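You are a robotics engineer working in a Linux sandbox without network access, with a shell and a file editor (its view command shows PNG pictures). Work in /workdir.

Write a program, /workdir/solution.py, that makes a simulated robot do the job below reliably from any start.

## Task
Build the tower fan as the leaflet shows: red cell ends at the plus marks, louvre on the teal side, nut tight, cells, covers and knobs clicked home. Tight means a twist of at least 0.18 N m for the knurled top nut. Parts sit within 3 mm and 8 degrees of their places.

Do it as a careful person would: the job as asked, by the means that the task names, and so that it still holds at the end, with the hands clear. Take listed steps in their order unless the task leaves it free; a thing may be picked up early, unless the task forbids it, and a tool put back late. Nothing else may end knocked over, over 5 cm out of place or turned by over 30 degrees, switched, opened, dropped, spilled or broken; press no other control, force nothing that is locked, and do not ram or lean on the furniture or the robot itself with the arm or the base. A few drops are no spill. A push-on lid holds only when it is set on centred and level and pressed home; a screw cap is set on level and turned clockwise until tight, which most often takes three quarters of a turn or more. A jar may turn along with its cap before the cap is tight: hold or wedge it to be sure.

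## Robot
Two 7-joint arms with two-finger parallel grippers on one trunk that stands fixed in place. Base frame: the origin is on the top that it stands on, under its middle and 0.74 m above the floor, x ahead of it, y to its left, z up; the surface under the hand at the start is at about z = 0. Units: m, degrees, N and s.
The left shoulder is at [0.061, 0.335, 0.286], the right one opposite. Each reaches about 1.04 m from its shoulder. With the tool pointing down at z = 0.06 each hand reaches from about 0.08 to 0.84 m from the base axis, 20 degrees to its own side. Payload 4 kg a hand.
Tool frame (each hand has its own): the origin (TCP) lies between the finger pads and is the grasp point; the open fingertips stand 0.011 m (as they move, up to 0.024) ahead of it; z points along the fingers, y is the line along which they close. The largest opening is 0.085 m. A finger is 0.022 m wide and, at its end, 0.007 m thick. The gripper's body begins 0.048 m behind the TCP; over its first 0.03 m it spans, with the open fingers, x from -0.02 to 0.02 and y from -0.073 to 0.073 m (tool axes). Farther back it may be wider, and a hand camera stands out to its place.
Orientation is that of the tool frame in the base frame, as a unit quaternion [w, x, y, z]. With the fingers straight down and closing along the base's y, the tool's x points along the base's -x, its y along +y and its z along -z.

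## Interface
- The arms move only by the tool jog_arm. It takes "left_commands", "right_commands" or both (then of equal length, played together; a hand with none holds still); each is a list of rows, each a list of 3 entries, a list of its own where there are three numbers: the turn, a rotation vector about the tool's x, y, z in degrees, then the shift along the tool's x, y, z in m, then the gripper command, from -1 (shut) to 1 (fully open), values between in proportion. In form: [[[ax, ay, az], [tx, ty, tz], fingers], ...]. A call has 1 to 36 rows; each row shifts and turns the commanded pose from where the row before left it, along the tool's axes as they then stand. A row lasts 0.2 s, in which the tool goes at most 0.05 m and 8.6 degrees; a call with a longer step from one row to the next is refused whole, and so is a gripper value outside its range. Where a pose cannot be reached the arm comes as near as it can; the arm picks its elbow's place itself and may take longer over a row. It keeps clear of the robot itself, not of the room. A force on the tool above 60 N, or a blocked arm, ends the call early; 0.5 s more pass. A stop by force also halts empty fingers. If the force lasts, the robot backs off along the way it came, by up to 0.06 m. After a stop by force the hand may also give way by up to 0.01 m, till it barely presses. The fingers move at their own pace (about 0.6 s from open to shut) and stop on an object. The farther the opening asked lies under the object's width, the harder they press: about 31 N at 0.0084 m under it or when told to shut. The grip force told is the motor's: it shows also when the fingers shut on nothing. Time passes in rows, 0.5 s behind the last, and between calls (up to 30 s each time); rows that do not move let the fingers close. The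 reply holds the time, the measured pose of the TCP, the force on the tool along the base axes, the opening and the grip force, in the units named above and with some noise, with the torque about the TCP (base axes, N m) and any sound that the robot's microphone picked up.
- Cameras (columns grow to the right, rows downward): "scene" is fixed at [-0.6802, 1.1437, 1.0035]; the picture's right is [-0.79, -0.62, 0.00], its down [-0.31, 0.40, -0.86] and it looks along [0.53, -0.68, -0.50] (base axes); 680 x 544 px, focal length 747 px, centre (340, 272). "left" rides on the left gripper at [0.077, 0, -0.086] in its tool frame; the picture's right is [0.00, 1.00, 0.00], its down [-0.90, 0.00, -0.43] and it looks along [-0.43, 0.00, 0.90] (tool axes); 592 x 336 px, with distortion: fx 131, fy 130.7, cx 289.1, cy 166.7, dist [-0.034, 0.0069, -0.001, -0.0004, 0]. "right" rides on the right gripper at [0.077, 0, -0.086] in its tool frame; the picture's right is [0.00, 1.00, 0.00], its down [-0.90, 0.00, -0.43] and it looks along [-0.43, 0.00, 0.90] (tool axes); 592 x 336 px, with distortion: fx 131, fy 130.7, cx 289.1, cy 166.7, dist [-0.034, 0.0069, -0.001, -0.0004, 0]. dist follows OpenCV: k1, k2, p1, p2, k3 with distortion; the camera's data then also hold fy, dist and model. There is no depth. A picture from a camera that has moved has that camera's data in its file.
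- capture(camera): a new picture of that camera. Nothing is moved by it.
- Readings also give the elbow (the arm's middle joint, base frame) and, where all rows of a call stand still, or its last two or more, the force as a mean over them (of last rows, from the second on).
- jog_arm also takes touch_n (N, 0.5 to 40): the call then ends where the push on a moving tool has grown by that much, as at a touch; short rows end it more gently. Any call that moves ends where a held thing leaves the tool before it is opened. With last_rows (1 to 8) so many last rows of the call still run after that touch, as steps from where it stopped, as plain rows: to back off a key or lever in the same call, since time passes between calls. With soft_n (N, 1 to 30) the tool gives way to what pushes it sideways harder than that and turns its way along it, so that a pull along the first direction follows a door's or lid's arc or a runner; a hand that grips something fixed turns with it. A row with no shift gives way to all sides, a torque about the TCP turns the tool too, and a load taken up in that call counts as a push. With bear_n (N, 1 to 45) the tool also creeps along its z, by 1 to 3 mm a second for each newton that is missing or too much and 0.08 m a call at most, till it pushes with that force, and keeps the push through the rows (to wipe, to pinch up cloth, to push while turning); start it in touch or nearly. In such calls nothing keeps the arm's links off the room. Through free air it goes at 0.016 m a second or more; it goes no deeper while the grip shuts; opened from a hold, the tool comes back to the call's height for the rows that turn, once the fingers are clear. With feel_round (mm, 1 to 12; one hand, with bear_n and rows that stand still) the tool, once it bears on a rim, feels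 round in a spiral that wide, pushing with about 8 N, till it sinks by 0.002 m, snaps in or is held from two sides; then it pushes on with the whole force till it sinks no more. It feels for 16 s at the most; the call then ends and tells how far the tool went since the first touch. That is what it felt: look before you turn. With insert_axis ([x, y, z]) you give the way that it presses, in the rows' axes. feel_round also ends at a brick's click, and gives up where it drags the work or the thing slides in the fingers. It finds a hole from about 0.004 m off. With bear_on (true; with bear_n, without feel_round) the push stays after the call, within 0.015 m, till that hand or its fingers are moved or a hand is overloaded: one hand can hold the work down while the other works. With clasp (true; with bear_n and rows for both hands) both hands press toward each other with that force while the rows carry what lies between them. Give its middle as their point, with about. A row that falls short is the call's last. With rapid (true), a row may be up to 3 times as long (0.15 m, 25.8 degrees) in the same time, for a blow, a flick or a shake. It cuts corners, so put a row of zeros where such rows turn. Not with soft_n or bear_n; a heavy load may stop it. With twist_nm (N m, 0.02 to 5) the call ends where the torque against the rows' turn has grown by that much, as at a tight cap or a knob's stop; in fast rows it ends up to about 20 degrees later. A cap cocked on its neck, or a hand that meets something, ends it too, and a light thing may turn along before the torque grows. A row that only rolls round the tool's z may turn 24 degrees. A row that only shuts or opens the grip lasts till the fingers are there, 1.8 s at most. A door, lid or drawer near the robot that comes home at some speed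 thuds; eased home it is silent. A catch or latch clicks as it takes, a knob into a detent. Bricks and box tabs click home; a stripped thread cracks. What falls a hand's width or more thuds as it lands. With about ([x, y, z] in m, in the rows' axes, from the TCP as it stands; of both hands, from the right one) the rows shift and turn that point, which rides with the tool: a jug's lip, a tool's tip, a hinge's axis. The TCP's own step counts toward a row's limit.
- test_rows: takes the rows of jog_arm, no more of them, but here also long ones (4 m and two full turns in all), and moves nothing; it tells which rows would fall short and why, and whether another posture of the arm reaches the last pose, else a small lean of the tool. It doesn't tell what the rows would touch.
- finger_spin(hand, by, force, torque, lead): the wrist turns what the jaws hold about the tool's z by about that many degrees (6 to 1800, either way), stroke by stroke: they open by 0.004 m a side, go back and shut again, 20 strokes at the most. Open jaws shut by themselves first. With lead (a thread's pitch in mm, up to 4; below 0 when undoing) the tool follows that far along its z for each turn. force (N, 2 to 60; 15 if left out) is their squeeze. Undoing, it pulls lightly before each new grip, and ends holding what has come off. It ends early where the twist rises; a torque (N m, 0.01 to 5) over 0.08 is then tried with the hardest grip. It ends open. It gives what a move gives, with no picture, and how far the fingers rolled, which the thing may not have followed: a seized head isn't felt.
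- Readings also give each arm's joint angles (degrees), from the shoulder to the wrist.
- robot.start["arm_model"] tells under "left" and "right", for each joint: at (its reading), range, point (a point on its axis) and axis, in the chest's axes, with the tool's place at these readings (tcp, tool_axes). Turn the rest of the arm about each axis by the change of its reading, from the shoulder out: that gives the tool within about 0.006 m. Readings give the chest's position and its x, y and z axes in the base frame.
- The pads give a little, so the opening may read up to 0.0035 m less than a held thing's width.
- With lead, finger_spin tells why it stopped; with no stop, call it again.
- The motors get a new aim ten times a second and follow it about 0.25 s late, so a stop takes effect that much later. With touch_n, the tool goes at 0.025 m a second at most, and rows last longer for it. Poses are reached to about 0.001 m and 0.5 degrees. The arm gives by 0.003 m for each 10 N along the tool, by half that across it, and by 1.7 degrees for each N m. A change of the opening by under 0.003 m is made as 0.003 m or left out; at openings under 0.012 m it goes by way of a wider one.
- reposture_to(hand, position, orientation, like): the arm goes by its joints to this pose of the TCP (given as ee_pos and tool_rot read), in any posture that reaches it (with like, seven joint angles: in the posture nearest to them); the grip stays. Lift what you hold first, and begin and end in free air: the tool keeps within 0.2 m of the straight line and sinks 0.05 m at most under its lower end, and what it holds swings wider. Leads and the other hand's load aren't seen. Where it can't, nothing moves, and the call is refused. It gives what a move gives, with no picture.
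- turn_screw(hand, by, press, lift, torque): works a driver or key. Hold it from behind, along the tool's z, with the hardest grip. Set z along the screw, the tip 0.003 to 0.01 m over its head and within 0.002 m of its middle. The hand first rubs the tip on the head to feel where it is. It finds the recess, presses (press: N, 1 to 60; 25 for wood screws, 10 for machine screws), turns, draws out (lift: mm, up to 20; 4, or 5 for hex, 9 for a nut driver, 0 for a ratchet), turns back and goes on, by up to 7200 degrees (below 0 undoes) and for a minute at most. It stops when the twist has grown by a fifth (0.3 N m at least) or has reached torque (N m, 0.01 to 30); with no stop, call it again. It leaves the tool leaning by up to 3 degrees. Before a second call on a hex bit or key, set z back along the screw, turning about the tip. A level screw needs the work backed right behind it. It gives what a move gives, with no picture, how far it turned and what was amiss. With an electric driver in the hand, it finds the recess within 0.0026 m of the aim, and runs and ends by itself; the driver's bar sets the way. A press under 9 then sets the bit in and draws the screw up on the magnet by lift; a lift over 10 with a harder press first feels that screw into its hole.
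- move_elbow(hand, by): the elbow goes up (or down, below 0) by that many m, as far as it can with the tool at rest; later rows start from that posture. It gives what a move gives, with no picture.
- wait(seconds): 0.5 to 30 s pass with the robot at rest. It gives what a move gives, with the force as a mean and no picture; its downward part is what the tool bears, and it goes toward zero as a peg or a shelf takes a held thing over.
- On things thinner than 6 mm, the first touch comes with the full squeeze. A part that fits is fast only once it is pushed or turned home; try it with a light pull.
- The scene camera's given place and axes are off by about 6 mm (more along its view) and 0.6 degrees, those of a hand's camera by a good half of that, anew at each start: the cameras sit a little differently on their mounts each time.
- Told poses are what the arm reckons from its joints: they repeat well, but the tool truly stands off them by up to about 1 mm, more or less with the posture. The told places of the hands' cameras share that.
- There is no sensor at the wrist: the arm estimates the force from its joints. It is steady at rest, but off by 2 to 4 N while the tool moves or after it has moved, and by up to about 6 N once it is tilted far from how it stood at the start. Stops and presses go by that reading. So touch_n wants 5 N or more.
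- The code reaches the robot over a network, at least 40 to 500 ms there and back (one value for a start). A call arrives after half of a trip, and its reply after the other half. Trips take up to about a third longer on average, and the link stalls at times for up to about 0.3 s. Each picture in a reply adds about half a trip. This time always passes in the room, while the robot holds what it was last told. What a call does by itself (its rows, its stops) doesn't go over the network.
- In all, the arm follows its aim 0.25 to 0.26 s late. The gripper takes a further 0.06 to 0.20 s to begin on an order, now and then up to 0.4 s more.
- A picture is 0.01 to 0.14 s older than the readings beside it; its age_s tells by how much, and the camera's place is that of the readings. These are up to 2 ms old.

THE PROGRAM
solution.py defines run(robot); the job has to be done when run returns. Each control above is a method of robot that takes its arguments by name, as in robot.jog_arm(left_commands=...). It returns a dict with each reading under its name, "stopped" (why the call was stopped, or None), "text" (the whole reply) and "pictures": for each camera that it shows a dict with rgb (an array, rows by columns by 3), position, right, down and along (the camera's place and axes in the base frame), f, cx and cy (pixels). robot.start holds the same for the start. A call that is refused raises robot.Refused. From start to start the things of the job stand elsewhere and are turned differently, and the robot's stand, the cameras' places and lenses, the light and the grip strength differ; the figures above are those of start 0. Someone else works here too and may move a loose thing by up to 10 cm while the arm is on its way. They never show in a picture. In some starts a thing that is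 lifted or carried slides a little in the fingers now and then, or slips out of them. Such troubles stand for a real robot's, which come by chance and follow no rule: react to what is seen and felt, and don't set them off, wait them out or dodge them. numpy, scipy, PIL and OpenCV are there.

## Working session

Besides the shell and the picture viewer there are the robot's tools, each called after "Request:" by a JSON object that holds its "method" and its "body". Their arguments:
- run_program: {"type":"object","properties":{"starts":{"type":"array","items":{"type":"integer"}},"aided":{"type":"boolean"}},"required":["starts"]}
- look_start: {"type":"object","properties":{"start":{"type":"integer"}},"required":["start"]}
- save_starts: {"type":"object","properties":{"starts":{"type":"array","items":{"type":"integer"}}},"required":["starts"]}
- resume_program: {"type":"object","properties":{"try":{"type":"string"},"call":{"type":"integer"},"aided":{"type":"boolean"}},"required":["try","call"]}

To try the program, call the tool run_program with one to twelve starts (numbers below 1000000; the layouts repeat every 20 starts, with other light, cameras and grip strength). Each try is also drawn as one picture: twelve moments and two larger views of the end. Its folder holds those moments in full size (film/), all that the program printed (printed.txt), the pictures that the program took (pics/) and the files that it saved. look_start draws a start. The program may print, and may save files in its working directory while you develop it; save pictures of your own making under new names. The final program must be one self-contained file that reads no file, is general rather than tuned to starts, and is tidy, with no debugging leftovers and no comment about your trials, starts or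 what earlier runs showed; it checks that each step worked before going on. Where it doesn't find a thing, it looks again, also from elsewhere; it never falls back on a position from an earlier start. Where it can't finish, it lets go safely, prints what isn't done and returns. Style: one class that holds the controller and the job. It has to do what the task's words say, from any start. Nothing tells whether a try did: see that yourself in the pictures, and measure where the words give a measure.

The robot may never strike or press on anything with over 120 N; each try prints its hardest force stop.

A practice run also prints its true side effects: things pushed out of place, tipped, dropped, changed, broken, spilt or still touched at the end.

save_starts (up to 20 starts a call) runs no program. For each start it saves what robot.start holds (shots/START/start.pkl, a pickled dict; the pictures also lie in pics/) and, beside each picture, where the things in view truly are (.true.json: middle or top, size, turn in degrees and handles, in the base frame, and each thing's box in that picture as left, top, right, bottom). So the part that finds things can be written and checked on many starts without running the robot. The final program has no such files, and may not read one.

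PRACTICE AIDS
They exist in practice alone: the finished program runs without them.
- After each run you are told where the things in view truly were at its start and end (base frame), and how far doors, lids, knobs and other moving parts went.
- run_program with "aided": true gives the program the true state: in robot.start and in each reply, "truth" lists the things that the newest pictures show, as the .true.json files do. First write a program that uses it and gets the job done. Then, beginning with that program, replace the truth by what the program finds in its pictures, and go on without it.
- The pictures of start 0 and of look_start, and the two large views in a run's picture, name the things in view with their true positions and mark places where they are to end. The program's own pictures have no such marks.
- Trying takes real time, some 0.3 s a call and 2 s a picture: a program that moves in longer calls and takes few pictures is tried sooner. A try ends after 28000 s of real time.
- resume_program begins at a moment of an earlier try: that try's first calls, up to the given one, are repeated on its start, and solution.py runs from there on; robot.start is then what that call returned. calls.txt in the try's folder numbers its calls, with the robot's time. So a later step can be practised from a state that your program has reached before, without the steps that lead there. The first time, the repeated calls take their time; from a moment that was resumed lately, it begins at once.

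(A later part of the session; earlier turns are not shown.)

```bash
cd /workdir && cat src/a_geometry.py src/b_shapes.py src/c_parts.py
```

```text
import itertools
import re
from collections import Counter, namedtuple
from contextlib import suppress
from types import SimpleNamespace

import cv2
import numpy as np
from scipy.ndimage import gaussian_filter, gaussian_filter1d, map_coordinates, maximum_filter
from scipy.sparse.csgraph import dijkstra
from scipy.spatial.transform import Rotation

MM = 0.001
HANDS = ("left", "right")
EX, EY, EZ = np.eye(3)


# ---------------------------------------------------------------- poses

def spin(axis, degrees):
    """Rotation matrix about an axis."""
    return Rotation.from_rotvec(np.radians(degrees) * np.asarray(axis, float)).as_matrix()


def frame(position=(0, 0, 0), rotation=None):
    """4 x 4 pose."""
    pose = np.eye(4)
    pose[:3, 3] = position
    if rotation is not None:
        pose[:3, :3] = rotation
    return pose


def standing(x, y, z=0.0, yaw=0.0):
    """Pose of an upright thing."""
    return frame((x, y, z), spin(EZ, yaw))


def inverse(pose):
    return frame(-pose[:3, :3].T @ pose[:3, 3], pose[:3, :3].T)


def apply(pose, points):
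    return np.asarray(points, float) @ pose[:3, :3].T + pose[:3, 3]


def shifted(pose, offset):
    """The pose moved along the base frame's axes."""
    return frame(pose[:3, 3] + offset, pose[:3, :3])


def raised(pose, height):
    return shifted(pose, EZ * height)


def twisted(pose, twist):
    """The pose after a small shift and turn (6 numbers, m and rad) in its own axes."""
    return pose @ frame(twist[:3], Rotation.from_rotvec(twist[3:]).as_matrix())


def rotation_vector(rotation):
    return Rotation.from_matrix(rotation).as_rotvec()


def gap(a, b):
    """Distance (m) and angle (degrees) between two poses."""
    return (float(np.linalg.norm(a[:3, 3] - b[:3, 3])),
            float(np.degrees(np.linalg.norm(rotation_vector(a[:3, :3].T @ b[:3, :3])))))


def blend(a, b, share):
    turn = Rotation.from_rotvec(share * rotation_vector(a[:3, :3].T @ b[:3, :3])).as_matrix()
    return frame(a[:3, 3] + share * (b[:3, 3] - a[:3, 3]), a[:3, :3] @ turn)


def yaw_of(pose):
    return float(np.degrees(np.arctan2(pose[1, 0], pose[0, 0])))


def tilt_of(pose):
    return float(np.degrees(np.arccos(np.clip(pose[2, 2], -1, 1))))


def pointing_down(yaw, pitch=0.0, roll=0.0):
    """Tool rotation with the camera's side toward `yaw`; a positive pitch lifts the camera's side."""
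    return spin(EZ, yaw) @ np.diag([1.0, -1.0, -1.0]) @ spin(EX, roll) @ spin(EY, pitch)


def unit(vector):
    return vector / (np.linalg.norm(vector, axis=-1, keepdims=True) + 1e-12)


# ---------------------------------------------------------------- arm kinematics

Arm = namedtuple("Arm", "points axes tool_axes low high")


def turns(axes, angles):
    """Rotation matrices for a batch of angles (rad) about one axis, or about one axis each."""
    return Rotation.from_rotvec(np.asarray(axes) * angles[:, None]).as_matrix()


def arm_from_model(model, chest):
    """The told arm, turned back to where all joints read zero."""
    points = np.array(model["point"] + [model["tcp"]], float) + chest
    axes = unit(np.array(model["axis"], float))
    tool = np.array(model["tool_axes"], float).T
    for j, angle in enumerate(model["at"]):
        back = spin(axes[j], -angle)
        points[j + 1:] = (points[j + 1:] - points[j]) @ back.T + points[j]
        axes[j + 1:] = axes[j + 1:] @ back.T
        tool = back @ tool
    limits = np.radians(model["range"])
    return Arm(points, axes, Rotation.from_matrix(tool).as_matrix(), limits[:, 0], limits[:, 1])


def forward(arm, joints):
    """Joint points (the TCP last), joint axes and tool rotation for a batch of postures."""
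    count = len(joints)
    points, axes = np.empty((count, 8, 3)), np.empty((count, 7, 3))
    rotation = np.tile(np.eye(3), (count, 1, 1))
    points[:, 0] = arm.points[0]
    for j in range(7):
        axes[:, j] = rotation @ arm.axes[j]
        rotation = rotation @ turns(arm.axes[j], joints[:, j])
        points[:, j + 1] = points[:, j] + rotation @ (arm.points[j + 1] - arm.points[j])
    return points, axes, rotation @ arm.tool_axes


def tool_pose(arm, joints):
    points, _, rotation = forward(arm, joints[None])
    return frame(points[0, 7], rotation[0])


def follow(arm, joints, poses, rounds=5):
    """Postures next to `joints` that reach `poses`, and which of them truly do."""
    joints = joints.copy()
    for _ in range(rounds + 1):
        points, axes, rotation = forward(arm, joints)
        error = np.hstack([poses[:, :3, 3] - points[:, 7],
                           0.3 * rotation_vector(poses[:, :3, :3] @ rotation.transpose(0, 2, 1))])
        jacobian = np.concatenate([np.cross(axes, points[:, 7:] - points[:, :7]), 0.3 * axes], 2)
        normal = jacobian.transpose(0, 2, 1) @ jacobian + 1e-5 * np.eye(6)
        step = (jacobian @ np.linalg.solve(normal, error[..., None]))[..., 0]
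        joints += step * np.minimum(1, 0.4 / (np.abs(step).max(1, keepdims=True) + 1e-9))
    return joints, np.linalg.norm(error, axis=1) < 0.5 * MM


def postures(arm, poses, swivels):
    """Postures for each pose, by elbow swivel and wrist side: the poses' indices and the joints."""
    index, swivel, flip = (a.ravel() for a in np.meshgrid(
        np.arange(len(poses)), np.radians(swivels), (1, -1), indexing="ij"))
    goal = poses[index]
    upper, fore, hand = np.diff(arm.points[[1, 3, 5, 7], 2])
    reach = goal[:, :3, 3] - hand * goal[:, :3, 2] - (*arm.points[0, :2], arm.points[1, 2])
    length = np.linalg.norm(reach, axis=1).clip(0.2, upper + fore - 1e-4)[:, None]
    toward = unit(reach)
    up = unit(EZ - toward * toward[:, 2:])
    along = (upper ** 2 - fore ** 2 + length ** 2) / (2 * length)
    elbow = toward * along + np.sqrt(upper ** 2 - along ** 2) * (
        np.cos(swivel)[:, None] * up + np.sin(swivel)[:, None] * np.cross(toward, up))
    q = np.zeros((len(goal), 7))
    ahead = np.where((elbow[:, :2] * toward[:, :2]).sum(1) < -0.02, -1, 1)
    q[:, 0] = np.arctan2(ahead * elbow[:, 1], ahead * elbow[:, 0])
    q[:, 1] = ahead * np.arccos(unit(elbow)[:, 2])
    rotation = turns(EZ, q[:, 0]) @ turns(EY, q[:, 1])
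    lower = (unit(toward * length - elbow)[:, None] @ rotation)[:, 0]
    q[:, 2], q[:, 3] = np.arctan2(lower[:, 1], lower[:, 0]), np.arccos(lower[:, 2].clip(-1, 1))
    rotation = rotation @ turns(EZ, q[:, 2]) @ turns(EY, q[:, 3])
    wrist = rotation.transpose(0, 2, 1) @ goal[:, :3, :3] @ arm.tool_axes.T
    q[:, 4] = np.arctan2(flip * wrist[:, 1, 2], flip * wrist[:, 0, 2])
    q[:, 5] = flip * np.arccos(wrist[:, 2, 2].clip(-1, 1))
    q[:, 6] = np.arctan2(flip * wrist[:, 2, 1], -flip * wrist[:, 2, 0])
    q[:, ::2] *= np.sign(arm.axes[::2, 2])
    near = (limit_margin(arm, q) > -0.05) & (np.linalg.norm(reach, axis=1) < upper + fore)
    if not near.any():
        return index[near], q[near]
    q, reached = follow(arm, q[near], goal[near], 4)
    return index[near][reached], q[reached]


def limit_margin(arm, joints):
    return np.minimum(joints - arm.low, arm.high - joints).min(-1)



# ---------------------------------------------------------------- solids

Solid = namedtuple("Solid", "pose half radius")


def block(x, y, z, radius=0.0):
    """A box between the given limits (mm), its upright edges rounded by `radius`."""
    limits = np.sort([x, y, z], axis=1) * MM
    return Solid(frame(limits.mean(1)), np.diff(limits, axis=1)[:, 0] / 2, radius * MM)


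def slab(length, width, z, radius=0.0, x=0.0, y=0.0):
    return block((x - length / 2, x + length / 2), (y - width / 2, y + width / 2), z, radius)


def peg(diameter, z, x=0.0, y=0.0):
    return slab(diameter, diameter, z, diameter / 2, x, y)


def tube(a, b, radius):
    """A cylinder from one point to another (m)."""
    a, b = np.asarray(a, float), np.asarray(b, float)
    rotation = Rotation.align_vectors([unit(b - a)], [EZ])[0].as_matrix()
    return Solid(frame((a + b) / 2, rotation), np.array([radius, radius, np.linalg.norm(b - a) / 2]), radius)


def posed(pose, solids):
    return [solid._replace(pose=pose @ solid.pose) for solid in solids]


def distance(solid, points):
    """Signed distance of points from a solid."""
    local = np.abs((points - solid.pose[:3, 3]) @ solid.pose[:3, :3]) - solid.half
    x, y, z = local[..., 0] + solid.radius, local[..., 1] + solid.radius, local[..., 2]
    flat = np.hypot(x.clip(0), y.clip(0)) + np.maximum(x, y).clip(None, 0) - solid.radius
    return np.hypot(flat.clip(0), z.clip(0)) + np.maximum(flat, z).clip(None, 0)


def clearance(solids, centres, radii, cap=0.03):
    """For each set of spheres (sets x spheres x 3), how far it keeps from the solids, up to `cap`."""
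    result = np.full(len(centres), cap)
    if not len(centres):
        return result
    low, high = (centres - radii[:, None]).min(1), (centres + radii[:, None]).max(1)
    for solid in solids:
        middle, extent = solid.pose[:3, 3], np.abs(solid.pose[:3, :3]) @ solid.half + cap
        near = np.flatnonzero(((low < middle + extent) & (high > middle - extent)).all(1) & (result > 0))
        if len(near):
            result[near] = np.minimum(result[near], (distance(solid, centres[near]) - radii).min(1))
    return result


def beads_in(solids):
    """Spheres (x, y, z, radius) that roughly fill the solids."""
    beads = []
    for solid in solids:
        radius = max(solid.half.min(), 5 * MM)
        spans = [np.linspace(-h, h, int(np.ceil(1.4 * h / radius)) + 1) for h in (solid.half - 0.7 * radius).clip(0)]
        beads += [(*apply(solid.pose, point), radius) for point in itertools.product(*spans)]
    return np.array(beads)


# ---------------------------------------------------------------- the robot's body

WIDEST = 85 * MM
MAST = [peg(112, (0, 100)), block((-115, 86), (-36, 36), (90, 135)), tube((0, 0, 0.12), (-0.15, 0, 0.75), 0.025),
        block((-300, 0), (-130, 130), (700, 950))]
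TABLE = block((-2000, 2000), (-2000, 2000), (-200, 0))
UNSEEN_ROOM = [TABLE, block((380, 900), (-900, 900), (0, 185)), block((530, 900), (-900, 900), (0, 275))]


def fingertip(opening):
    """How far the fingertips stand ahead of the TCP."""
    return np.sqrt(0.0575 ** 2 - (opening / 2 - 0.0057) ** 2) - 0.033


def hand_beads(opening):
    """Spheres (x, y, z, radius in the tool's frame) that fill a hand, its camera and its wrist."""
    half, tip = opening / 2 / MM, fingertip(opening) / MM
    finger = [(x, half + 3.5, tip - 3.5, 3.5) for x in (-8, -2.7, 2.7, 8)]
    finger += [(x, half + 6.5, tip - back, 6.5) for x in (-5, 5) for back in (12, 22, 32)]
    joint, corner = (half + 8, tip - 45), (half + 26, tip - 52)
    finger += [(x, y, z, 8) for x in (-12, 0, 12) for y, z in np.linspace(joint, (13, -70), 3)]
    finger += [(x, y, z, 10) for x in (-5, 5) for y, z in np.linspace(corner, (55 + half / 5, -82), 3)]
    finger += [(x, y, -58, 10) for x in (-10, 0, 10) for y in (5, 15)]
    finger += [(0, 20, -86, 21), (0, 42, -90, 15), (-38, 14, -97, 20), (-38, 14, -112, 20),
               (84, 10, -95, 18), (84, 10, -108, 18), (60, 25, -170, 28)]
    middle = [(0, 0, -back, radius) for back, radius in ((112, 41), (145, 44), (185, 46), (225, 46), (265, 46))]
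    middle += [(56, 0, -124, 16), (76, 0, -124, 16), (62, 0, -170, 28)]
    return np.array(finger + [(x, -y, z, r) for x, y, z, r in finger] + middle) * MM


def placed_beads(poses, beads):
    return beads[:, :3] @ poses[:, :3, :3].transpose(0, 2, 1) + poses[:, None, :3, 3]


def tool_poses(points, rotation):
    poses = np.tile(np.eye(4), (len(points), 1, 1))
    poses[:, :3, :3], poses[:, :3, 3] = rotation, points[:, 7]
    return poses


def column(arm):
    return tube(arm.points[0] * (1, 1, 0), arm.points[0] * (1, 1, 0) + 0.3 * EZ, 0.056)


def arm_solids(arm, joints):
    """An arm as an obstacle."""
    points, _, rotation = forward(arm, joints[None])
    ends = [(points[0, a], points[0, b], unit(points[0, b] - points[0, a])) for a, b in ((1, 3), (3, 5), (5, 6))]
    hand = [block((-58, 102), (-50, 50), (-190, -76)), block((-22, 22), (-75, 75), (-95, 25))]
    return ([column(arm)] + [tube(a - 0.05 * way, b + 0.05 * way, 0.056) for a, b, way in ends]
            + posed(frame(points[0, 7], rotation[0]), hand))


def arm_clearance(arm, joints, solids, beads):
    """For each posture, how far the arm and the `beads` that ride on its tool keep from solids and the arm itself."""
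    points, _, rotation = forward(arm, joints)
    shoulder, elbow, wrist = points[:, 1:2], points[:, 3:4], points[:, 5:6]
    upper = shoulder + np.linspace(0.42, 1, 5)[:, None] * (elbow - shoulder)
    fore = elbow + np.linspace(0.2, 1, 5)[:, None] * (wrist - elbow)
    hand = placed_beads(tool_poses(points, rotation), beads)
    along = unit(elbow - shoulder)
    share = ((hand - shoulder) * along).sum(2, keepdims=True).clip(0, 0.42)
    own = (np.linalg.norm(hand - shoulder - share * along, axis=2) - beads[:, 3] - 0.056).min(1)
    links = clearance(solids, np.hstack([upper, fore]), np.full(10, 0.06))
    return np.minimum(np.minimum(own, links), clearance(solids, hand, beads[:, 3]))


# ---------------------------------------------------------------- the fan's parts
# The base's frame has its origin on the table, x toward the plus marks and the teal strip toward -y.
# Any other part's frame has its origin in the part's middle and z up as the part is built in.
# A kind has its shape (solids), the turns that leave it the same, the grips that build it in, the ways it can
# lie (rests), more that it takes up (extras), and coloured spots to know it by.

Grip = namedtuple("Grip", "pose width cost")
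Kind = namedtuple("Kind", "colour solids turns grips rests extras spots", defaults=[[], []])
Step = namedtuple("Step", "name kind seat entry slack release push spot")


def grips(width, low, yaws, pitches, cost=0.0, ahead=0):
    """Grips across `width` whose pads reach down to `low`, `ahead` of the part's middle (mm)."""
    result = []
    for yaw, pitch in itertools.product(yaws, pitches):
        rotation, lean = pointing_down(yaw, pitch), np.sin(np.radians(pitch))
        tip = spin(EZ, yaw) @ np.array([10 * lean + ahead, 0, low + 11 * abs(lean)]) * MM
        pose = frame(tip - rotation[:, 2] * fingertip(width * MM), rotation)
        result.append(Grip(pose, width * MM, cost + (pitch / 60) ** 2))
    return result


def flat_grips(width, depth, yaws):
    """Grips that take a lying panel near its end, by a corner of the pads that reaches `depth` past its middle."""
    result = []
    for pitch in (48, 56, 64, -28, -36, -46, -58):
        corner = 10 * abs(np.sin(np.radians(pitch))) + 11 * np.cos(np.radians(pitch))
        result += grips(width, 33, yaws, (pitch,), 2, np.sign(pitch) * (depth - corner))
    return result


def upright_turns(count):
    return [standing(0, 0, 0, yaw) for yaw in np.arange(count) * 360 / count]


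def either_way_up(poses, axis):
    return poses + [pose @ frame(rotation=spin(axis, 180)) for pose in poses]


ROUND, TWOFOLD, KEYED = upright_turns(24), upright_turns(2), upright_turns(1)
LENGTHWISE, CROSSWISE = (0, 180), (90, 270)
LEANS = (0, 12, -12, 24, -24, 36, -36, 48, -48, 60)
ROD_LEANS = (0, -35, -42, 55, 62)
SPARE_LEANS = (0, 24, -24, -30, 36, -36, -42, 48, 54, 60, 66)
UP, OVER, ON_SIDE, ON_END = np.eye(3), spin(EX, 180), spin(EX, 90), spin(EY, 90)
PANEL = slab(55, 3, (-58.5, 58.5))
PANEL_GRIPS = grips(55, 38, CROSSWISE, LEANS) + flat_grips(55, 2.5, CROSSWISE)
GROOVES = [slab(0.2, 4.2, (-59, 59), 0, -5, y) for y in (-22.3, 22.3)]
RACKED = [("side", standing(-75 * MM, 0, 65 * MM, 180)), ("side", standing(-25 * MM, 0, 65 * MM))] + [
    (kind, frame((56 * MM, y * MM, 64.5 * MM), spin(EX, -3))) for kind, y in (("louvre", -21), ("mesh", 27))]
KINDS = {
    "base": Kind("white", [slab(108, 132, (2, 13.7), 12), peg(5.9, (13.7, 151.4))], ROUND,
                 grips(6, 122, (0,), (0, -45, 45)) + grips(6, 135, (0,), (0, -45, 45), 0.5), [UP],
                 [block((21.3 * s, 36.5 * s), (-30.3, 30.3), (13, 27)) for s in (-1, 1)]
                 + [block((-38, 38), (-68, -60), (0, 15))],
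                 [("teal", slab(70, 12, (9, 11), y=-65))]),
    "rack": Kind("dark", [slab(189, 75, (0, 6))], KEYED, [], [UP],
                 [slab(24, 44, (6, 24), x=x) for x in (-75, -25)] + [slab(44, 16, (6, 24), 0, 56, y) for y in (-24, 24)]),
    "cell": Kind("green", [tube((-0.0325, 0, 0), (0.0325, 0, 0), 0.0088)], KEYED,
                 grips(18, -7, LENGTHWISE, LEANS + (30, -30)), [UP], spots=[("red", slab(10, 16, (0, 6), x=27))]),
    "cover": Kind("cream", [slab(75, 29, (-11, 11))], TWOFOLD,
                  grips(29, -6, LENGTHWISE, LEANS + (30, -30)), [UP, ON_SIDE, ON_END, OVER]),
    "motor": Kind("dark", [peg(40, (-9, 9))], either_way_up(ROUND, EX),
                  grips(40, -4, (0,), ROD_LEANS), [UP, ON_END], spots=[("black", peg(7, (8, 9)))]),
    "drum": Kind("blue", [peg(39, (-16, 16))], either_way_up(ROUND, EX), grips(39, -10, (0,), ROD_LEANS), [UP, ON_END]),
    "side": Kind("white", [slab(10, 54, (-59, 59))] + GROOVES, either_way_up(KEYED, EX),
                 grips(54, 30, (0,), LEANS) + grips(54, 30, (180,), LEANS, 0.3) + flat_grips(54, 4.5, LENGTHWISE),
                 [UP, ON_END, ON_END.T, ON_SIDE]),
    "louvre": Kind("teal", [PANEL], either_way_up(TWOFOLD, EX), PANEL_GRIPS, [ON_SIDE]),
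    "mesh": Kind("pale", [PANEL], either_way_up(TWOFOLD, EX), PANEL_GRIPS, [ON_SIDE]),
    "plate": Kind("white", [slab(75, 58, (-8.5, 2.2))], TWOFOLD, grips(58, -8, LENGTHWISE, LEANS),
                  [UP, ON_END, OVER, spin(EX, 163)],
                  [peg(4, (2.2, 11), x) for x in (-26, 26)] + [slab(60, 44, (-11, -8.5))]),
    "nut": Kind("pale", [peg(24.2, (-1.5, 10)), peg(15, (-10, -1.5))], ROUND, grips(25, 0, (0,), (0,)),
                [UP, ON_END, OVER, spin(EY, 61)]),
    "knob": Kind("teal", [peg(15.3, (-7, 7))], ROUND, grips(16, -4, (0,), LEANS), [UP, ON_END, OVER]),
}


def bulk(thing):
    """All that a thing takes up where it is."""
    return posed(thing.pose, KINDS[thing.kind].solids + KINDS[thing.kind].extras)


def carrying(name, riders):
    """The base or the rack as one shape with the parts (kind and seat) that it carries."""
    kind = KINDS[name]
    shapes = [(KINDS[rider].colour, posed(seat, KINDS[rider].solids)) for rider, seat in riders]
    return kind._replace(solids=kind.solids + [solid for _, solids in shapes for solid in solids],
                         spots=kind.spots or [(colour, solids[0]) for colour, solids in shapes])


def limits_of(solids):
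    """The lowest and the highest corner of the box round some solids."""
    reach = np.array([np.abs(solid.pose[:3, :3]) @ solid.half for solid in solids])
    middles = np.array([solid.pose[:3, 3] for solid in solids])
    return (middles - reach).min(0), (middles + reach).max(0)


def resting(kind, rotation):
    """The pose of a thing that rests on the table at the origin."""
    pose = frame(rotation=rotation)
    return raised(pose, -limits_of(posed(pose, kind.solids + kind.extras))[0][2])


def righted(kind, pose):
    """The pose the right way up, if the thing is the same either way up."""
    return max((pose @ turn for turn in kind.turns), key=lambda turned: turned[2, 2].round(1))


def nearest_rest(part):
    """The rest that is most like how a part lies, and by how many degrees they differ."""
    kind = KINDS[part.kind]
    cosines = [max(rest[2] @ (part.pose @ turn)[2, :3] for turn in kind.turns) for rest in kind.rests]
    return kind.rests[np.argmax(cosines)], np.degrees(np.arccos(min(max(cosines), 1)))


def spare_grips(part):
    """Grips of all sorts on a part as it lies."""
    kind, rest = KINDS[part.kind], frame(rotation=nearest_rest(part)[0])
    low, high = np.divide(limits_of(posed(rest, kind.solids[:1])), MM)
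    floor = limits_of(posed(rest, kind.solids + kind.extras))[0][2] / MM
    depth = max(floor + min(2, (high[2] - floor) / 2 - 2.5), high[2] - 20)
    result = []
    for across, yaws in ((1, LENGTHWISE), (0, CROSSWISE)):
        width, end = high[across] - low[across], high[1 - across] - 14
        if width < WIDEST / MM - 6:
            for ahead in (0, 5, -5) if end < 12 else (0, end, -end):
                result += grips(width, depth, yaws, SPARE_LEANS, 0.3 * bool(ahead) + width / 150, ahead)
    return [grip._replace(pose=inverse(rest) @ grip.pose) for grip in result]


def step(name, kind, place, entry, slack, yaw=0, release=0, push=0, spot=0):
    """Lengths in mm. A part meets the tower `entry` over its place, and is inside its guides at `slack` over it.

    It is let go `release` over its place, then pressed with `push` N on its top, `spot` along y from its middle.
    """
    return Step(name, kind, standing(*np.multiply(place, MM), yaw), entry * MM, slack * MM, release * MM, push, spot * MM)


CLICK, FIRM, HARDEST = 34, 14, 40
STEPS = [
    step("first cell", "cell", (0, -46.1, 23), 14, 7.5, push=CLICK),
    step("second cell", "cell", (0, 46.1, 23), 14, 7.5, push=CLICK),
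    step("first cover", "cover", (0, -46.1, 25), 19, 6, push=CLICK),
    step("second cover", "cover", (0, 46.1, 25), 19, 6, push=CLICK),
    step("ring motor", "motor", (0, 0, 23), 138, 18, release=10),
    step("first drum", "drum", (0, 0, 48), 120, 8),
    step("second drum", "drum", (0, 0, 80), 88, 8),
    step("third drum", "drum", (0, 0, 112), 56, 8),
    step("first side", "side", (29, 0, 73), 13, 5, push=FIRM),
    step("second side", "side", (-29, 0, 73), 13, 5, yaw=180, push=FIRM),
    step("louvre", "louvre", (0, -22.4, 72.5), 118, 40, release=30, push=FIRM, spot=-1),
    step("mesh", "mesh", (0, 22.4, 72.5), 118, 40, release=30, push=FIRM, spot=1),
    step("top plate", "plate", (0, 0, 137), 24, 3.5, push=FIRM, spot=21),
    step("nut", "nut", (0, 0, 149.5), 13, 9.5, release=5),
    step("first knob", "knob", (26.1, 0, 146.5), 9, 4.5, push=CLICK),
    step("second knob", "knob", (-26.1, 0, 146.5), 9, 4.5, push=CLICK),
]


def presses(step):
    """Poses of the shut fingers, in the base's frame, that rest on a part in its seat, and what each costs."""
    kind = KINDS[step.kind]
    spot = step.seat[:3, 3] + (0, step.spot, limits_of(kind.solids)[1][2])
    poses, costs = [], []
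    for yaw, pitch in itertools.product(range(0, 360, 30 if kind.turns is ROUND else 180), LEANS):
        rotation = pointing_down(yaw, pitch)
        poses.append(frame(spot + rotation @ (np.sign(pitch) * 10.5 * MM, 0, -fingertip(0)), rotation))
        costs.append((pitch / 45) ** 2)
    return np.array(poses), np.array(costs)
```

```bash
cd /workdir && cat src/d_planning.py src/e_edges.py
```

```text
# ---------------------------------------------------------------- planning

Way = namedtuple("Way", "poses joints cost")
Plan = namedtuple("Plan", "hand part grip opening way cost")
JOINT_WEIGHTS = np.array([1.0, 1.0, 0.8, 0.8, 0.5, 0.5, 0.25])
SWIVELS = (0, -25, 25, -55, 55)
TIGHTEST = 1.0 * MM
HOVER = 0.045
CARRY_HEIGHT = 0.185
LEEWAY = 4 * MM  # over the table, from where a part is lowered by feel


def loosened(width):
    """The opening that lets go of a part."""
    return max(width + 6 * MM, 13 * MM)


def crowding(room):
    return 2 * (1 - room / 0.012).clip(0) ** 2


def best_way(arm, paths, beads, solids, near, bias=0.0):
    """The cheapest of some paths of tool poses (paths x poses x 4 x 4) with the posture at its start, or None."""
    if not len(paths):
        return None
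    paths = np.array(paths)
    count, length = paths.shape[:2]
    room = clearance(solids, placed_beads(paths.reshape(-1, 4, 4), beads), beads[:, 3]).reshape(count, length).min(1)
    open_paths = np.flatnonzero(room > TIGHTEST)
    if not len(open_paths):
        return None
    index, joints = postures(arm, paths[open_paths, -1], SWIVELS)
    index = open_paths[index]
    cost = (crowding(room) + bias)[index]
    margin, wrist = np.full(len(index), np.inf), np.full(len(index), np.inf)
    for k in reversed(range(length)):
        if not len(index):
            return None
        joints, reached = follow(arm, joints, paths[index, k], 3)
        margin = np.minimum(margin, limit_margin(arm, joints))
        wrist = np.minimum(wrist, np.minimum(np.abs(joints[:, 5]), joints[:, 3] - 0.2))
        keep = reached & (margin > np.radians(2)) & (wrist > np.radians(6))
        if k in (0, length - 1):
            free = arm_clearance(arm, joints[keep], solids, beads[-1:])
            cost[keep] += np.where(free > 4 * MM, 0.5 * crowding(free / 2.5), np.inf)
            keep &= np.isfinite(cost)
        index, joints, cost, margin, wrist = (a[keep] for a in (index, joints, cost, margin, wrist))
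    if not len(index):
        return None
    cost += (1 - margin / np.radians(15)).clip(0) ** 2 + (1 - wrist / np.radians(25)).clip(0) ** 2
    cost += 0.12 * np.linalg.norm((joints - near) * JOINT_WEIGHTS, axis=1) + 0.3 * np.abs(joints[:, 2])
    best = np.argmin(cost)
    return Way(paths[index[best]], joints[best], float(cost[best]))


def line(a, b, count):
    """Poses along a straight line, with both ends."""
    return np.array([blend(a, b, share) for share in np.linspace(0, 1, count)])


def way_down(at):
    """Poses that lead from afar to the hovering place over a tool pose, and from there straight down."""
    hover = raised(at, HOVER)
    return [shifted(hover, 0.04 * EZ - 0.03 * at[:3, 2]), hover, raised(at, HOVER / 2), at]


def sweep_is_free(arm, a, b, solids, beads, needed):
    """Whether the arm can swing straight from one posture to another."""
    joints = np.linspace(a, b, int(np.linalg.norm((b - a) * JOINT_WEIGHTS) / 0.03) + 3)
    tool = forward(arm, joints)[0][:, 7]
    along = unit(tool[-1] - tool[0])
    share = ((tool - tool[0]) @ along).clip(0, np.linalg.norm(tool[-1] - tool[0]))
    if np.linalg.norm(tool - tool[0] - np.outer(share, along), axis=1).max() > 0.15:
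        return False
    if tool[:, 2].min() < min(tool[0, 2], tool[-1, 2]) - 0.035:
        return False
    return all(arm_clearance(arm, part, solids, beads).min() > needed for part in (joints[1::4], joints[1:-1]))


def tool_track(arm, a, b):
    """The tool's poses, a row apart, in a straight swing from one posture to another."""
    fine = tool_poses(*forward(arm, np.linspace(a, b, 200))[::2])
    shift = np.linalg.norm(np.diff(fine[:, :3, 3], axis=0), axis=1)
    turn = np.linalg.norm(rotation_vector(fine[:-1, :3, :3].transpose(0, 2, 1) @ fine[1:, :3, :3]), axis=1)
    rows = np.r_[0, np.cumsum(np.maximum(shift / 0.04, np.degrees(turn) / 7))]
    return fine[np.searchsorted(rows, np.linspace(0, rows[-1], int(rows[-1]) + 2)[1:]).clip(0, 199)]


def can_trace(arm, joints, track, end, solids):
    """Whether the arm, moving its joints as little as it can, follows a track freely and ends near `end`."""
    trace = [joints]
    for pose in track:
        posture, reached = follow(arm, trace[-1][None], pose[None], 3)
        if not reached[0] or np.abs(posture[0] - trace[-1]).max() > 0.3:
            return False
        trace.append(posture[0])
    trace = np.array(trace)
    return (np.abs(trace[-1] - end).max() < np.radians(35) and limit_margin(arm, trace).min() > np.radians(4)
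            and arm_clearance(arm, trace, solids, hand_beads(0)[-1:]).min() > 0.01)


def find_route(arm, start, goal, solids, beads, rng, direct):
    """Postures that lead from `start` to `goal` in free straight swings (in one only if `direct`), or None."""
    ends = np.array([start, goal])
    room = np.minimum(arm_clearance(arm, ends, solids, beads), 0.022) - 2 * MM
    if direct and sweep_is_free(arm, start, goal, solids, beads, room.min()):
        return [goal]
    for spread in (0.06, 0.12, 0.2):
        seeds = start + rng.uniform(-0.15, 1.15, (120, 1)).clip(0, 1) * (goal - start)
        seeds += rng.normal(0, 2 * spread, seeds.shape)
        points, _, rotation = forward(arm, seeds)
        poses = tool_poses(points, rotation)
        poses[:, :2, 3] = (poses[:, :2, 3] + rng.normal(0, spread / 2, (120, 2))).clip((-0.2, -0.7), (0.45, 0.7))
        poses[:, 2, 3] = rng.uniform(0.16, 0.26 + spread, 120)
        nodes = follow(arm, seeds, poses, 4)[0]
        nodes = nodes[limit_margin(arm, nodes) > np.radians(5)]
        nodes = np.vstack([ends, nodes[arm_clearance(arm, nodes, solids, beads) > 0.025]])
        needed = np.r_[room, np.full(len(nodes) - 2, 0.02)]
        length = np.linalg.norm((nodes[:, None] - nodes) * JOINT_WEIGHTS, axis=2) + 0.5
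        length[0, 1] = length[1, 0] = np.inf
        checked = set()
        for _ in range(150):
            before = dijkstra(length, indices=1, return_predecessors=True)[1]
            if before[0] < 0:
                break
            path = [0]
            while path[-1] != 1:
                path.append(before[path[-1]])
            for i, j in zip(path, path[1:]):
                if (i, j) not in checked and not sweep_is_free(
                        arm, nodes[i], nodes[j], solids, beads, min(needed[i], needed[j])):
                    length[i, j] = length[j, i] = np.inf
                    break
                checked.add((i, j))
            else:
                return list(nodes[path[1:]])
    return None


# ---------------------------------------------------------------- fitting shapes to pictures

View = namedtuple("View", "hand image told pose lens solids beads clear tint")
Edges = namedtuple("Edges", "points pull rim offsets strength peaks")
Fit = namedtuple("Fit", "pose support count")
CAMERA = frame((0.077, 0, -0.086), spin(EY, -25.48) @ spin(EZ, 90))
DRAWS = np.random.default_rng(1).normal(size=(1500, 6)).clip(-2.2, 2.2) * np.linspace(0, 1, 1500)[:, None] ** 0.2


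def looking_at(place, reach, azimuth, elevation):
    """The tool's pose for its camera to look at a place from some distance and direction."""
    camera = pointing_down(azimuth, elevation - 90) @ spin(EZ, 90)
    return frame(place - reach * camera[:, 2], camera) @ inverse(CAMERA)


def project(view, points):
    """Where points show in a picture; those behind the camera land outside it."""
    local = (points - view.pose[:3, 3]) @ view.pose[:3, :3]
    x, y = ((local[..., k] / local[..., 2].clip(1e-3)).clip(-3, 3) for k in (0, 1))
    fx, fy, cx, cy, k1, k2, p1, p2, k3 = view.lens
    r = x * x + y * y
    scale = 1 + r * (k1 + r * (k2 + r * k3))
    pixels = np.stack([fx * (x * scale + 2 * p1 * x * y + p2 * (r + 2 * x * x)) + cx,
                       fy * (y * scale + p1 * (r + 2 * y * y) + 2 * p2 * x * y) + cy], -1)
    return np.where(local[..., 2:] > 0.01, pixels, -99.0)


def back_project(view, pixels, height=0.0):
    """The points at a height that pixels show; far away for those that look upward."""
    fx, fy, cx, cy, *distortion = view.lens
    flat = cv2.undistortPoints(pixels.reshape(-1, 1, 2).astype(float),
                               np.array([[fx, 0, cx], [0, fy, cy], [0, 0, 1]]), np.array(distortion))[:, 0]
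    rays = np.column_stack([flat, np.ones(len(flat))]) @ view.pose[:3, :3].T
    return view.pose[:3, 3] + rays * (height - view.pose[2, 3]) / rays[:, 2:].clip(None, -1e-3)


def in_picture(view, pixels, border=3):
    return ((pixels > border) & (pixels < np.array(view.image.shape[1::-1]) - 1 - border)).all(-1)


def sample(image, pixels):
    flat = pixels.reshape(-1, 2).astype(np.float32)
    grid = np.resize(flat, (len(flat) // 1000 + 1, 1000, 2))
    values = cv2.remap(image, grid, None, cv2.INTER_LINEAR, borderMode=cv2.BORDER_REPLICATE)
    return values.reshape(-1, *image.shape[2:])[:len(flat)].reshape(pixels.shape[:-1] + image.shape[2:])


def hidden(points, eye, solids, beads=None):
    """Which points the solids and spheres hide from an eye."""
    result = np.zeros(len(points), bool)
    if not len(points):
        return result
    rays = eye - points
    middle = points.mean(0)
    spread, sight = np.linalg.norm(points - middle, axis=1).max(), eye - middle
    for solid in solids:
        offset = solid.pose[:3, 3] - middle
        beside = offset - sight * np.clip(offset @ sight / (sight @ sight), 0, 1)
        if np.linalg.norm(beside) > spread + np.linalg.norm(solid.half):
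            continue
        start, way = (points - solid.pose[:3, 3]) @ solid.pose[:3, :3], rays @ solid.pose[:3, :3] + 1e-12
        half = solid.half - 0.4 * MM
        if solid.radius < solid.half[0] - 1e-9:
            half = half - np.array([0.3, 0.3, 0]) * solid.radius
        ends = np.sort([(-half - start) / way, (half - start) / way], axis=0)
        enter, leave = ends[0].max(1).clip(0), ends[1].min(1).clip(None, 1)
        crossed = enter < leave
        if solid.radius >= solid.half[0] - 1e-9:
            nearest = (-(start * way)[:, :2].sum(1) / (way * way)[:, :2].sum(1)).clip(enter, leave)
            crossed &= np.linalg.norm((start + nearest[:, None] * way)[:, :2], axis=1) < half[0]
        result |= crossed
    if beads is not None:
        toward = unit(-rays)
        along = (toward @ (beads[:, :3] - eye).T).clip(0, np.linalg.norm(rays, axis=1)[:, None])
        squared = ((beads[:, :3] - eye) ** 2).sum(1) - 2 * along * (toward @ (beads[:, :3] - eye).T) + along ** 2
        result |= (squared < beads[:, 3] ** 2).any(1)
    return result


def perimeter(solid, spacing):
    """Points round a solid's cross-section, and their outward normals."""
    corners = (solid.half[:2] - solid.radius) * np.array([[1, 1], [-1, 1], [-1, -1], [1, -1]])
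    points, normals = [], []
    for k, corner in enumerate(corners):
        count = max(3, int(np.ceil(1.57 * solid.radius / spacing))) if solid.radius else 0
        angles = (k + (np.arange(count) + 0.5) / max(count, 1)) * np.pi / 2
        arc = np.column_stack([np.cos(angles), np.sin(angles)])
        side = corners[(k + 1) % 4] - corner
        count = int(np.ceil(np.linalg.norm(side) / spacing - 1e-6))
        normal = np.array([-np.sin(k * np.pi / 2), np.cos(k * np.pi / 2)])
        points += [corner + solid.radius * arc,
                   corner + solid.radius * normal + np.outer((np.arange(count) + 0.5) / max(count, 1), side)]
        normals += [arc, np.tile(normal, (count, 1))]
    return np.vstack(points), np.vstack(normals)


def outline(solid, eye, spacing):
    """Points on the edges of a solid that face an eye, their tangents, and which of them are on its silhouette."""
    eye = apply(inverse(solid.pose), eye)
    ring, normals = perimeter(solid, spacing)
    facing = ((eye[:2] - ring) * normals).sum(1) > 0
    rows = []
    for sign in (1, -1):
        lid = sign * eye[2] > solid.half[2]
        height = np.full(len(ring), sign * solid.half[2])
        rows.append(np.column_stack([ring, height, -normals[:, 1], normals[:, 0], 0 * height, facing != lid])
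                    [facing | lid])
    count = int(np.ceil(2 * solid.half[2] / spacing))
    heights = ((np.arange(count) + 0.5) / count * 2 - 1) * solid.half[2]
    turning = facing != np.roll(facing, -1)
    sharp = facing & ((normals * np.roll(normals, -1, 0)).sum(1) < 0.5)
    for k in np.flatnonzero(turning | sharp):
        between = normals[k] + normals[(k + 1) % len(ring)]
        centre = np.sign(between) * (solid.half[:2] - solid.radius)
        away = eye[:2] - centre
        share = min(solid.radius / np.linalg.norm(away), 1)
        across = np.array([-away[1], away[0]]) * np.sqrt(1 - share ** 2)
        x, y = centre + solid.radius * unit(share * away + across * np.sign(across @ between))
        rows.append(np.array([(x, y, z, 0, 0, 1, turning[k]) for z in heights]))
    rows = np.vstack(rows)
    return apply(solid.pose, rows[:, :3]), rows[:, 3:6] @ solid.pose[:3, :3].T, rows[:, 6] > 0


def visible_outline(view, solids, others, spacing=2.0):
    """The edge points of solids that a view can show, about `spacing` pixels apart."""
    eye = view.pose[:3, 3]
    spacing *= np.linalg.norm(solids[0].pose[:3, 3] - eye) / view.lens[0]
    points, tangents, rim = map(np.concatenate, zip(*(outline(solid, eye, spacing) for solid in solids)))
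    keep = in_picture(view, project(view, points))
    keep[keep] = ~hidden(points[keep], eye, solids + others + view.solids, view.beads)
    return points[keep], tangents[keep], rim[keep]


def measure(view, solids, others, reach):
    """The picture's contrast across each visible edge point of the solids, up to `reach` pixels from it."""
    points, tangents, rim = visible_outline(view, solids, others)
    pixels = project(view, points)
    slopes = np.stack([project(view, points + 1e-4 * axis) - pixels for axis in np.eye(3)], -1) / 1e-4
    along = unit((slopes @ tangents[..., None])[..., 0])
    across = along[:, ::-1] * (1, -1)
    offsets = np.arange(-np.ceil(reach) - 1, np.ceil(reach) + 1.1, 0.5)
    lines = pixels[:, None] + offsets[:, None] * across[:, None]
    profile = sum(sample(view.image, lines + shift * along[:, None]) for shift in (-0.8, 0, 0.8)) / 3
    slope = gaussian_filter1d(profile, 1.0, axis=1, order=1, mode="nearest") * 2
    grey = slope.mean(2, keepdims=True)
    slope = np.sqrt(grey[..., 0] ** 2 + 2 * ((slope - grey) ** 2).mean(2))
    before, after = np.roll(slope, 1, 1), np.roll(slope, -1, 1)
    is_peak = (slope > before) & (slope >= after) & (np.abs(offsets) < offsets[-1] - 0.7)
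    peaks = np.where(is_peak, offsets + 0.25 * (after - before) / (2 * slope - before - after + 1e-6), 99.0)
    return Edges(points, (across[:, None] @ slopes)[:, 0], rim, offsets, slope ** 2 / (slope ** 2 + 7.0 ** 2), peaks)


def leverage(edges, pivot):
    """By how many pixels each edge point moves across its edge for a twist in the pivot's axes."""
    turn = np.cross(edges.points - pivot[:3, 3], edges.pull)
    return np.hstack([edges.pull @ pivot[:3, :3], turn @ pivot[:3, :3]])


def nearest_peaks(edges, expected, window):
    """For each edge point the likeliest contrast peak near its expected offset, and how much that counts."""
    weights = edges.strength * np.exp(-0.5 * ((edges.peaks - expected[:, None]) / window) ** 2)
    best = (np.arange(len(weights)), weights.argmax(1))
    return edges.peaks[best], weights[best] * np.where(edges.rim, 1.0, 0.5)


def merits(edges, offsets):
    """How well each set of offsets (sets x points) lies on contrast peaks."""
    closeness = np.exp(-0.5 * ((edges.peaks[:, None] - edges.offsets[:, None]) / 0.8) ** 2)
    table = (edges.strength[:, None] * closeness).max(2) * np.where(edges.rim, 1.0, 0.5)[:, None]
    index = np.rint(2 * (offsets - edges.offsets[0])).astype(int).clip(0, len(edges.offsets) - 1)
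    return table[np.arange(len(table)), index].sum(1)


def settle(edge_sets, levers, start, sigma, prior):
    """The parameters, from `start` on, that bring the edge points onto peaks; `prior` and `sigma` hold them."""
    values = start
    for window in (1.3, 1.0, 0.7, 0.6):
        normal, right = np.eye(len(sigma)), prior / sigma
        for edges, lever in zip(edge_sets, levers):
            peaks, weights = nearest_peaks(edges, lever @ values, window)
            weighted = (lever * sigma).T * weights / 0.6 ** 2
            normal, right = normal + weighted @ (lever * sigma), right + weighted @ peaks
        values = np.linalg.solve(normal, right) * sigma
    return values


def fit_shape(views, solids, pose, spread, others=(), pivot=None, rounds=2):
    """Fits solids at about `pose` to the pictures' edges.

    `spread` is how far it may be off along and about the pivot's axes (mm and degrees).
    """
    sigma = np.r_[np.multiply(spread[:3], MM), np.radians(spread[3:])] + 1e-7
    pivot = frame(pose[:3, 3]) if pivot is None else pivot
    in_pivot, total = inverse(pivot) @ pose, np.zeros(6)
    size = max(np.linalg.norm(apply(in_pivot, s.pose[:3, 3])) + np.linalg.norm(s.half) for s in solids)
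    slack = 2 * max(sigma[:3].max(), size * sigma[3:].max())
    for attempt in range(rounds):
        reaches = [2 if attempt else min(2 + slack * v.lens[0] / gap(v.pose, pose)[0], 14) for v in views]
        edge_sets = [measure(view, posed(pose, solids), list(others), reach) for view, reach in zip(views, reaches)]
        levers = [leverage(edges, twisted(pivot, total)) for edges in edge_sets]
        twist = np.zeros(6)
        if not attempt:
            merit = sum(merits(edges, (DRAWS * sigma) @ lever.T) for edges, lever in zip(edge_sets, levers))
            twist = DRAWS[np.argmax(merit - 0.4 * ((DRAWS * (sigma > 1e-6)) ** 2).sum(1))] * sigma
        twist = settle(edge_sets, levers, twist, sigma, -total)
        total = total + twist
        pose = twisted(pivot, total) @ in_pivot
    found = np.concatenate([nearest_peaks(e, lever @ twist, 0.7)[1][e.rim] for e, lever in zip(edge_sets, levers)])
    return Fit(pose, float(found.sum() / (len(found) + 3)), len(found))


def fit_mount(views, solids, pose, others=()):
    """A hand camera's offset on its mount and the pose of an upright thing, from several views of that thing."""
    sigma = np.r_[3 * MM, 3 * MM, 6 * MM, np.radians([0.35] * 3), np.full(2, 10 * MM), np.radians(3)]
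    total = np.zeros(9)
    for attempt in range(5):
        views = [view._replace(pose=twisted(view.told, total[:6])) for view in views]
        edge_sets = [measure(view, posed(pose, solids), list(others), 2 if attempt else 9) for view in views]
        levers = [np.hstack([-leverage(edges, view.pose), leverage(edges, frame(pose[:3, 3]))[:, [0, 1, 5]]])
                  for edges, view in zip(edge_sets, views)]
        change = np.zeros(9)
        if not attempt:
            draws = np.random.default_rng(2).normal(size=(6000, 9)) * sigma * np.r_[[0.7] * 6, [0.3] * 3]
            change = draws[np.argmax(sum(merits(e, draws @ lever.T) for e, lever in zip(edge_sets, levers)))]
        change = settle(edge_sets, levers, change, sigma, -total)
        total += change
        pose = shifted(frame(pose[:3, 3], spin(EZ, np.degrees(change[8])) @ pose[:3, :3]), np.r_[change[6:8], 0])
    support = [nearest_peaks(e, lever @ change, 0.7)[1][e.rim].sum() / (e.rim.sum() + 1)
               for e, lever in zip(edge_sets, levers)]
    return total[:6], pose, sorted(support)[1]
```

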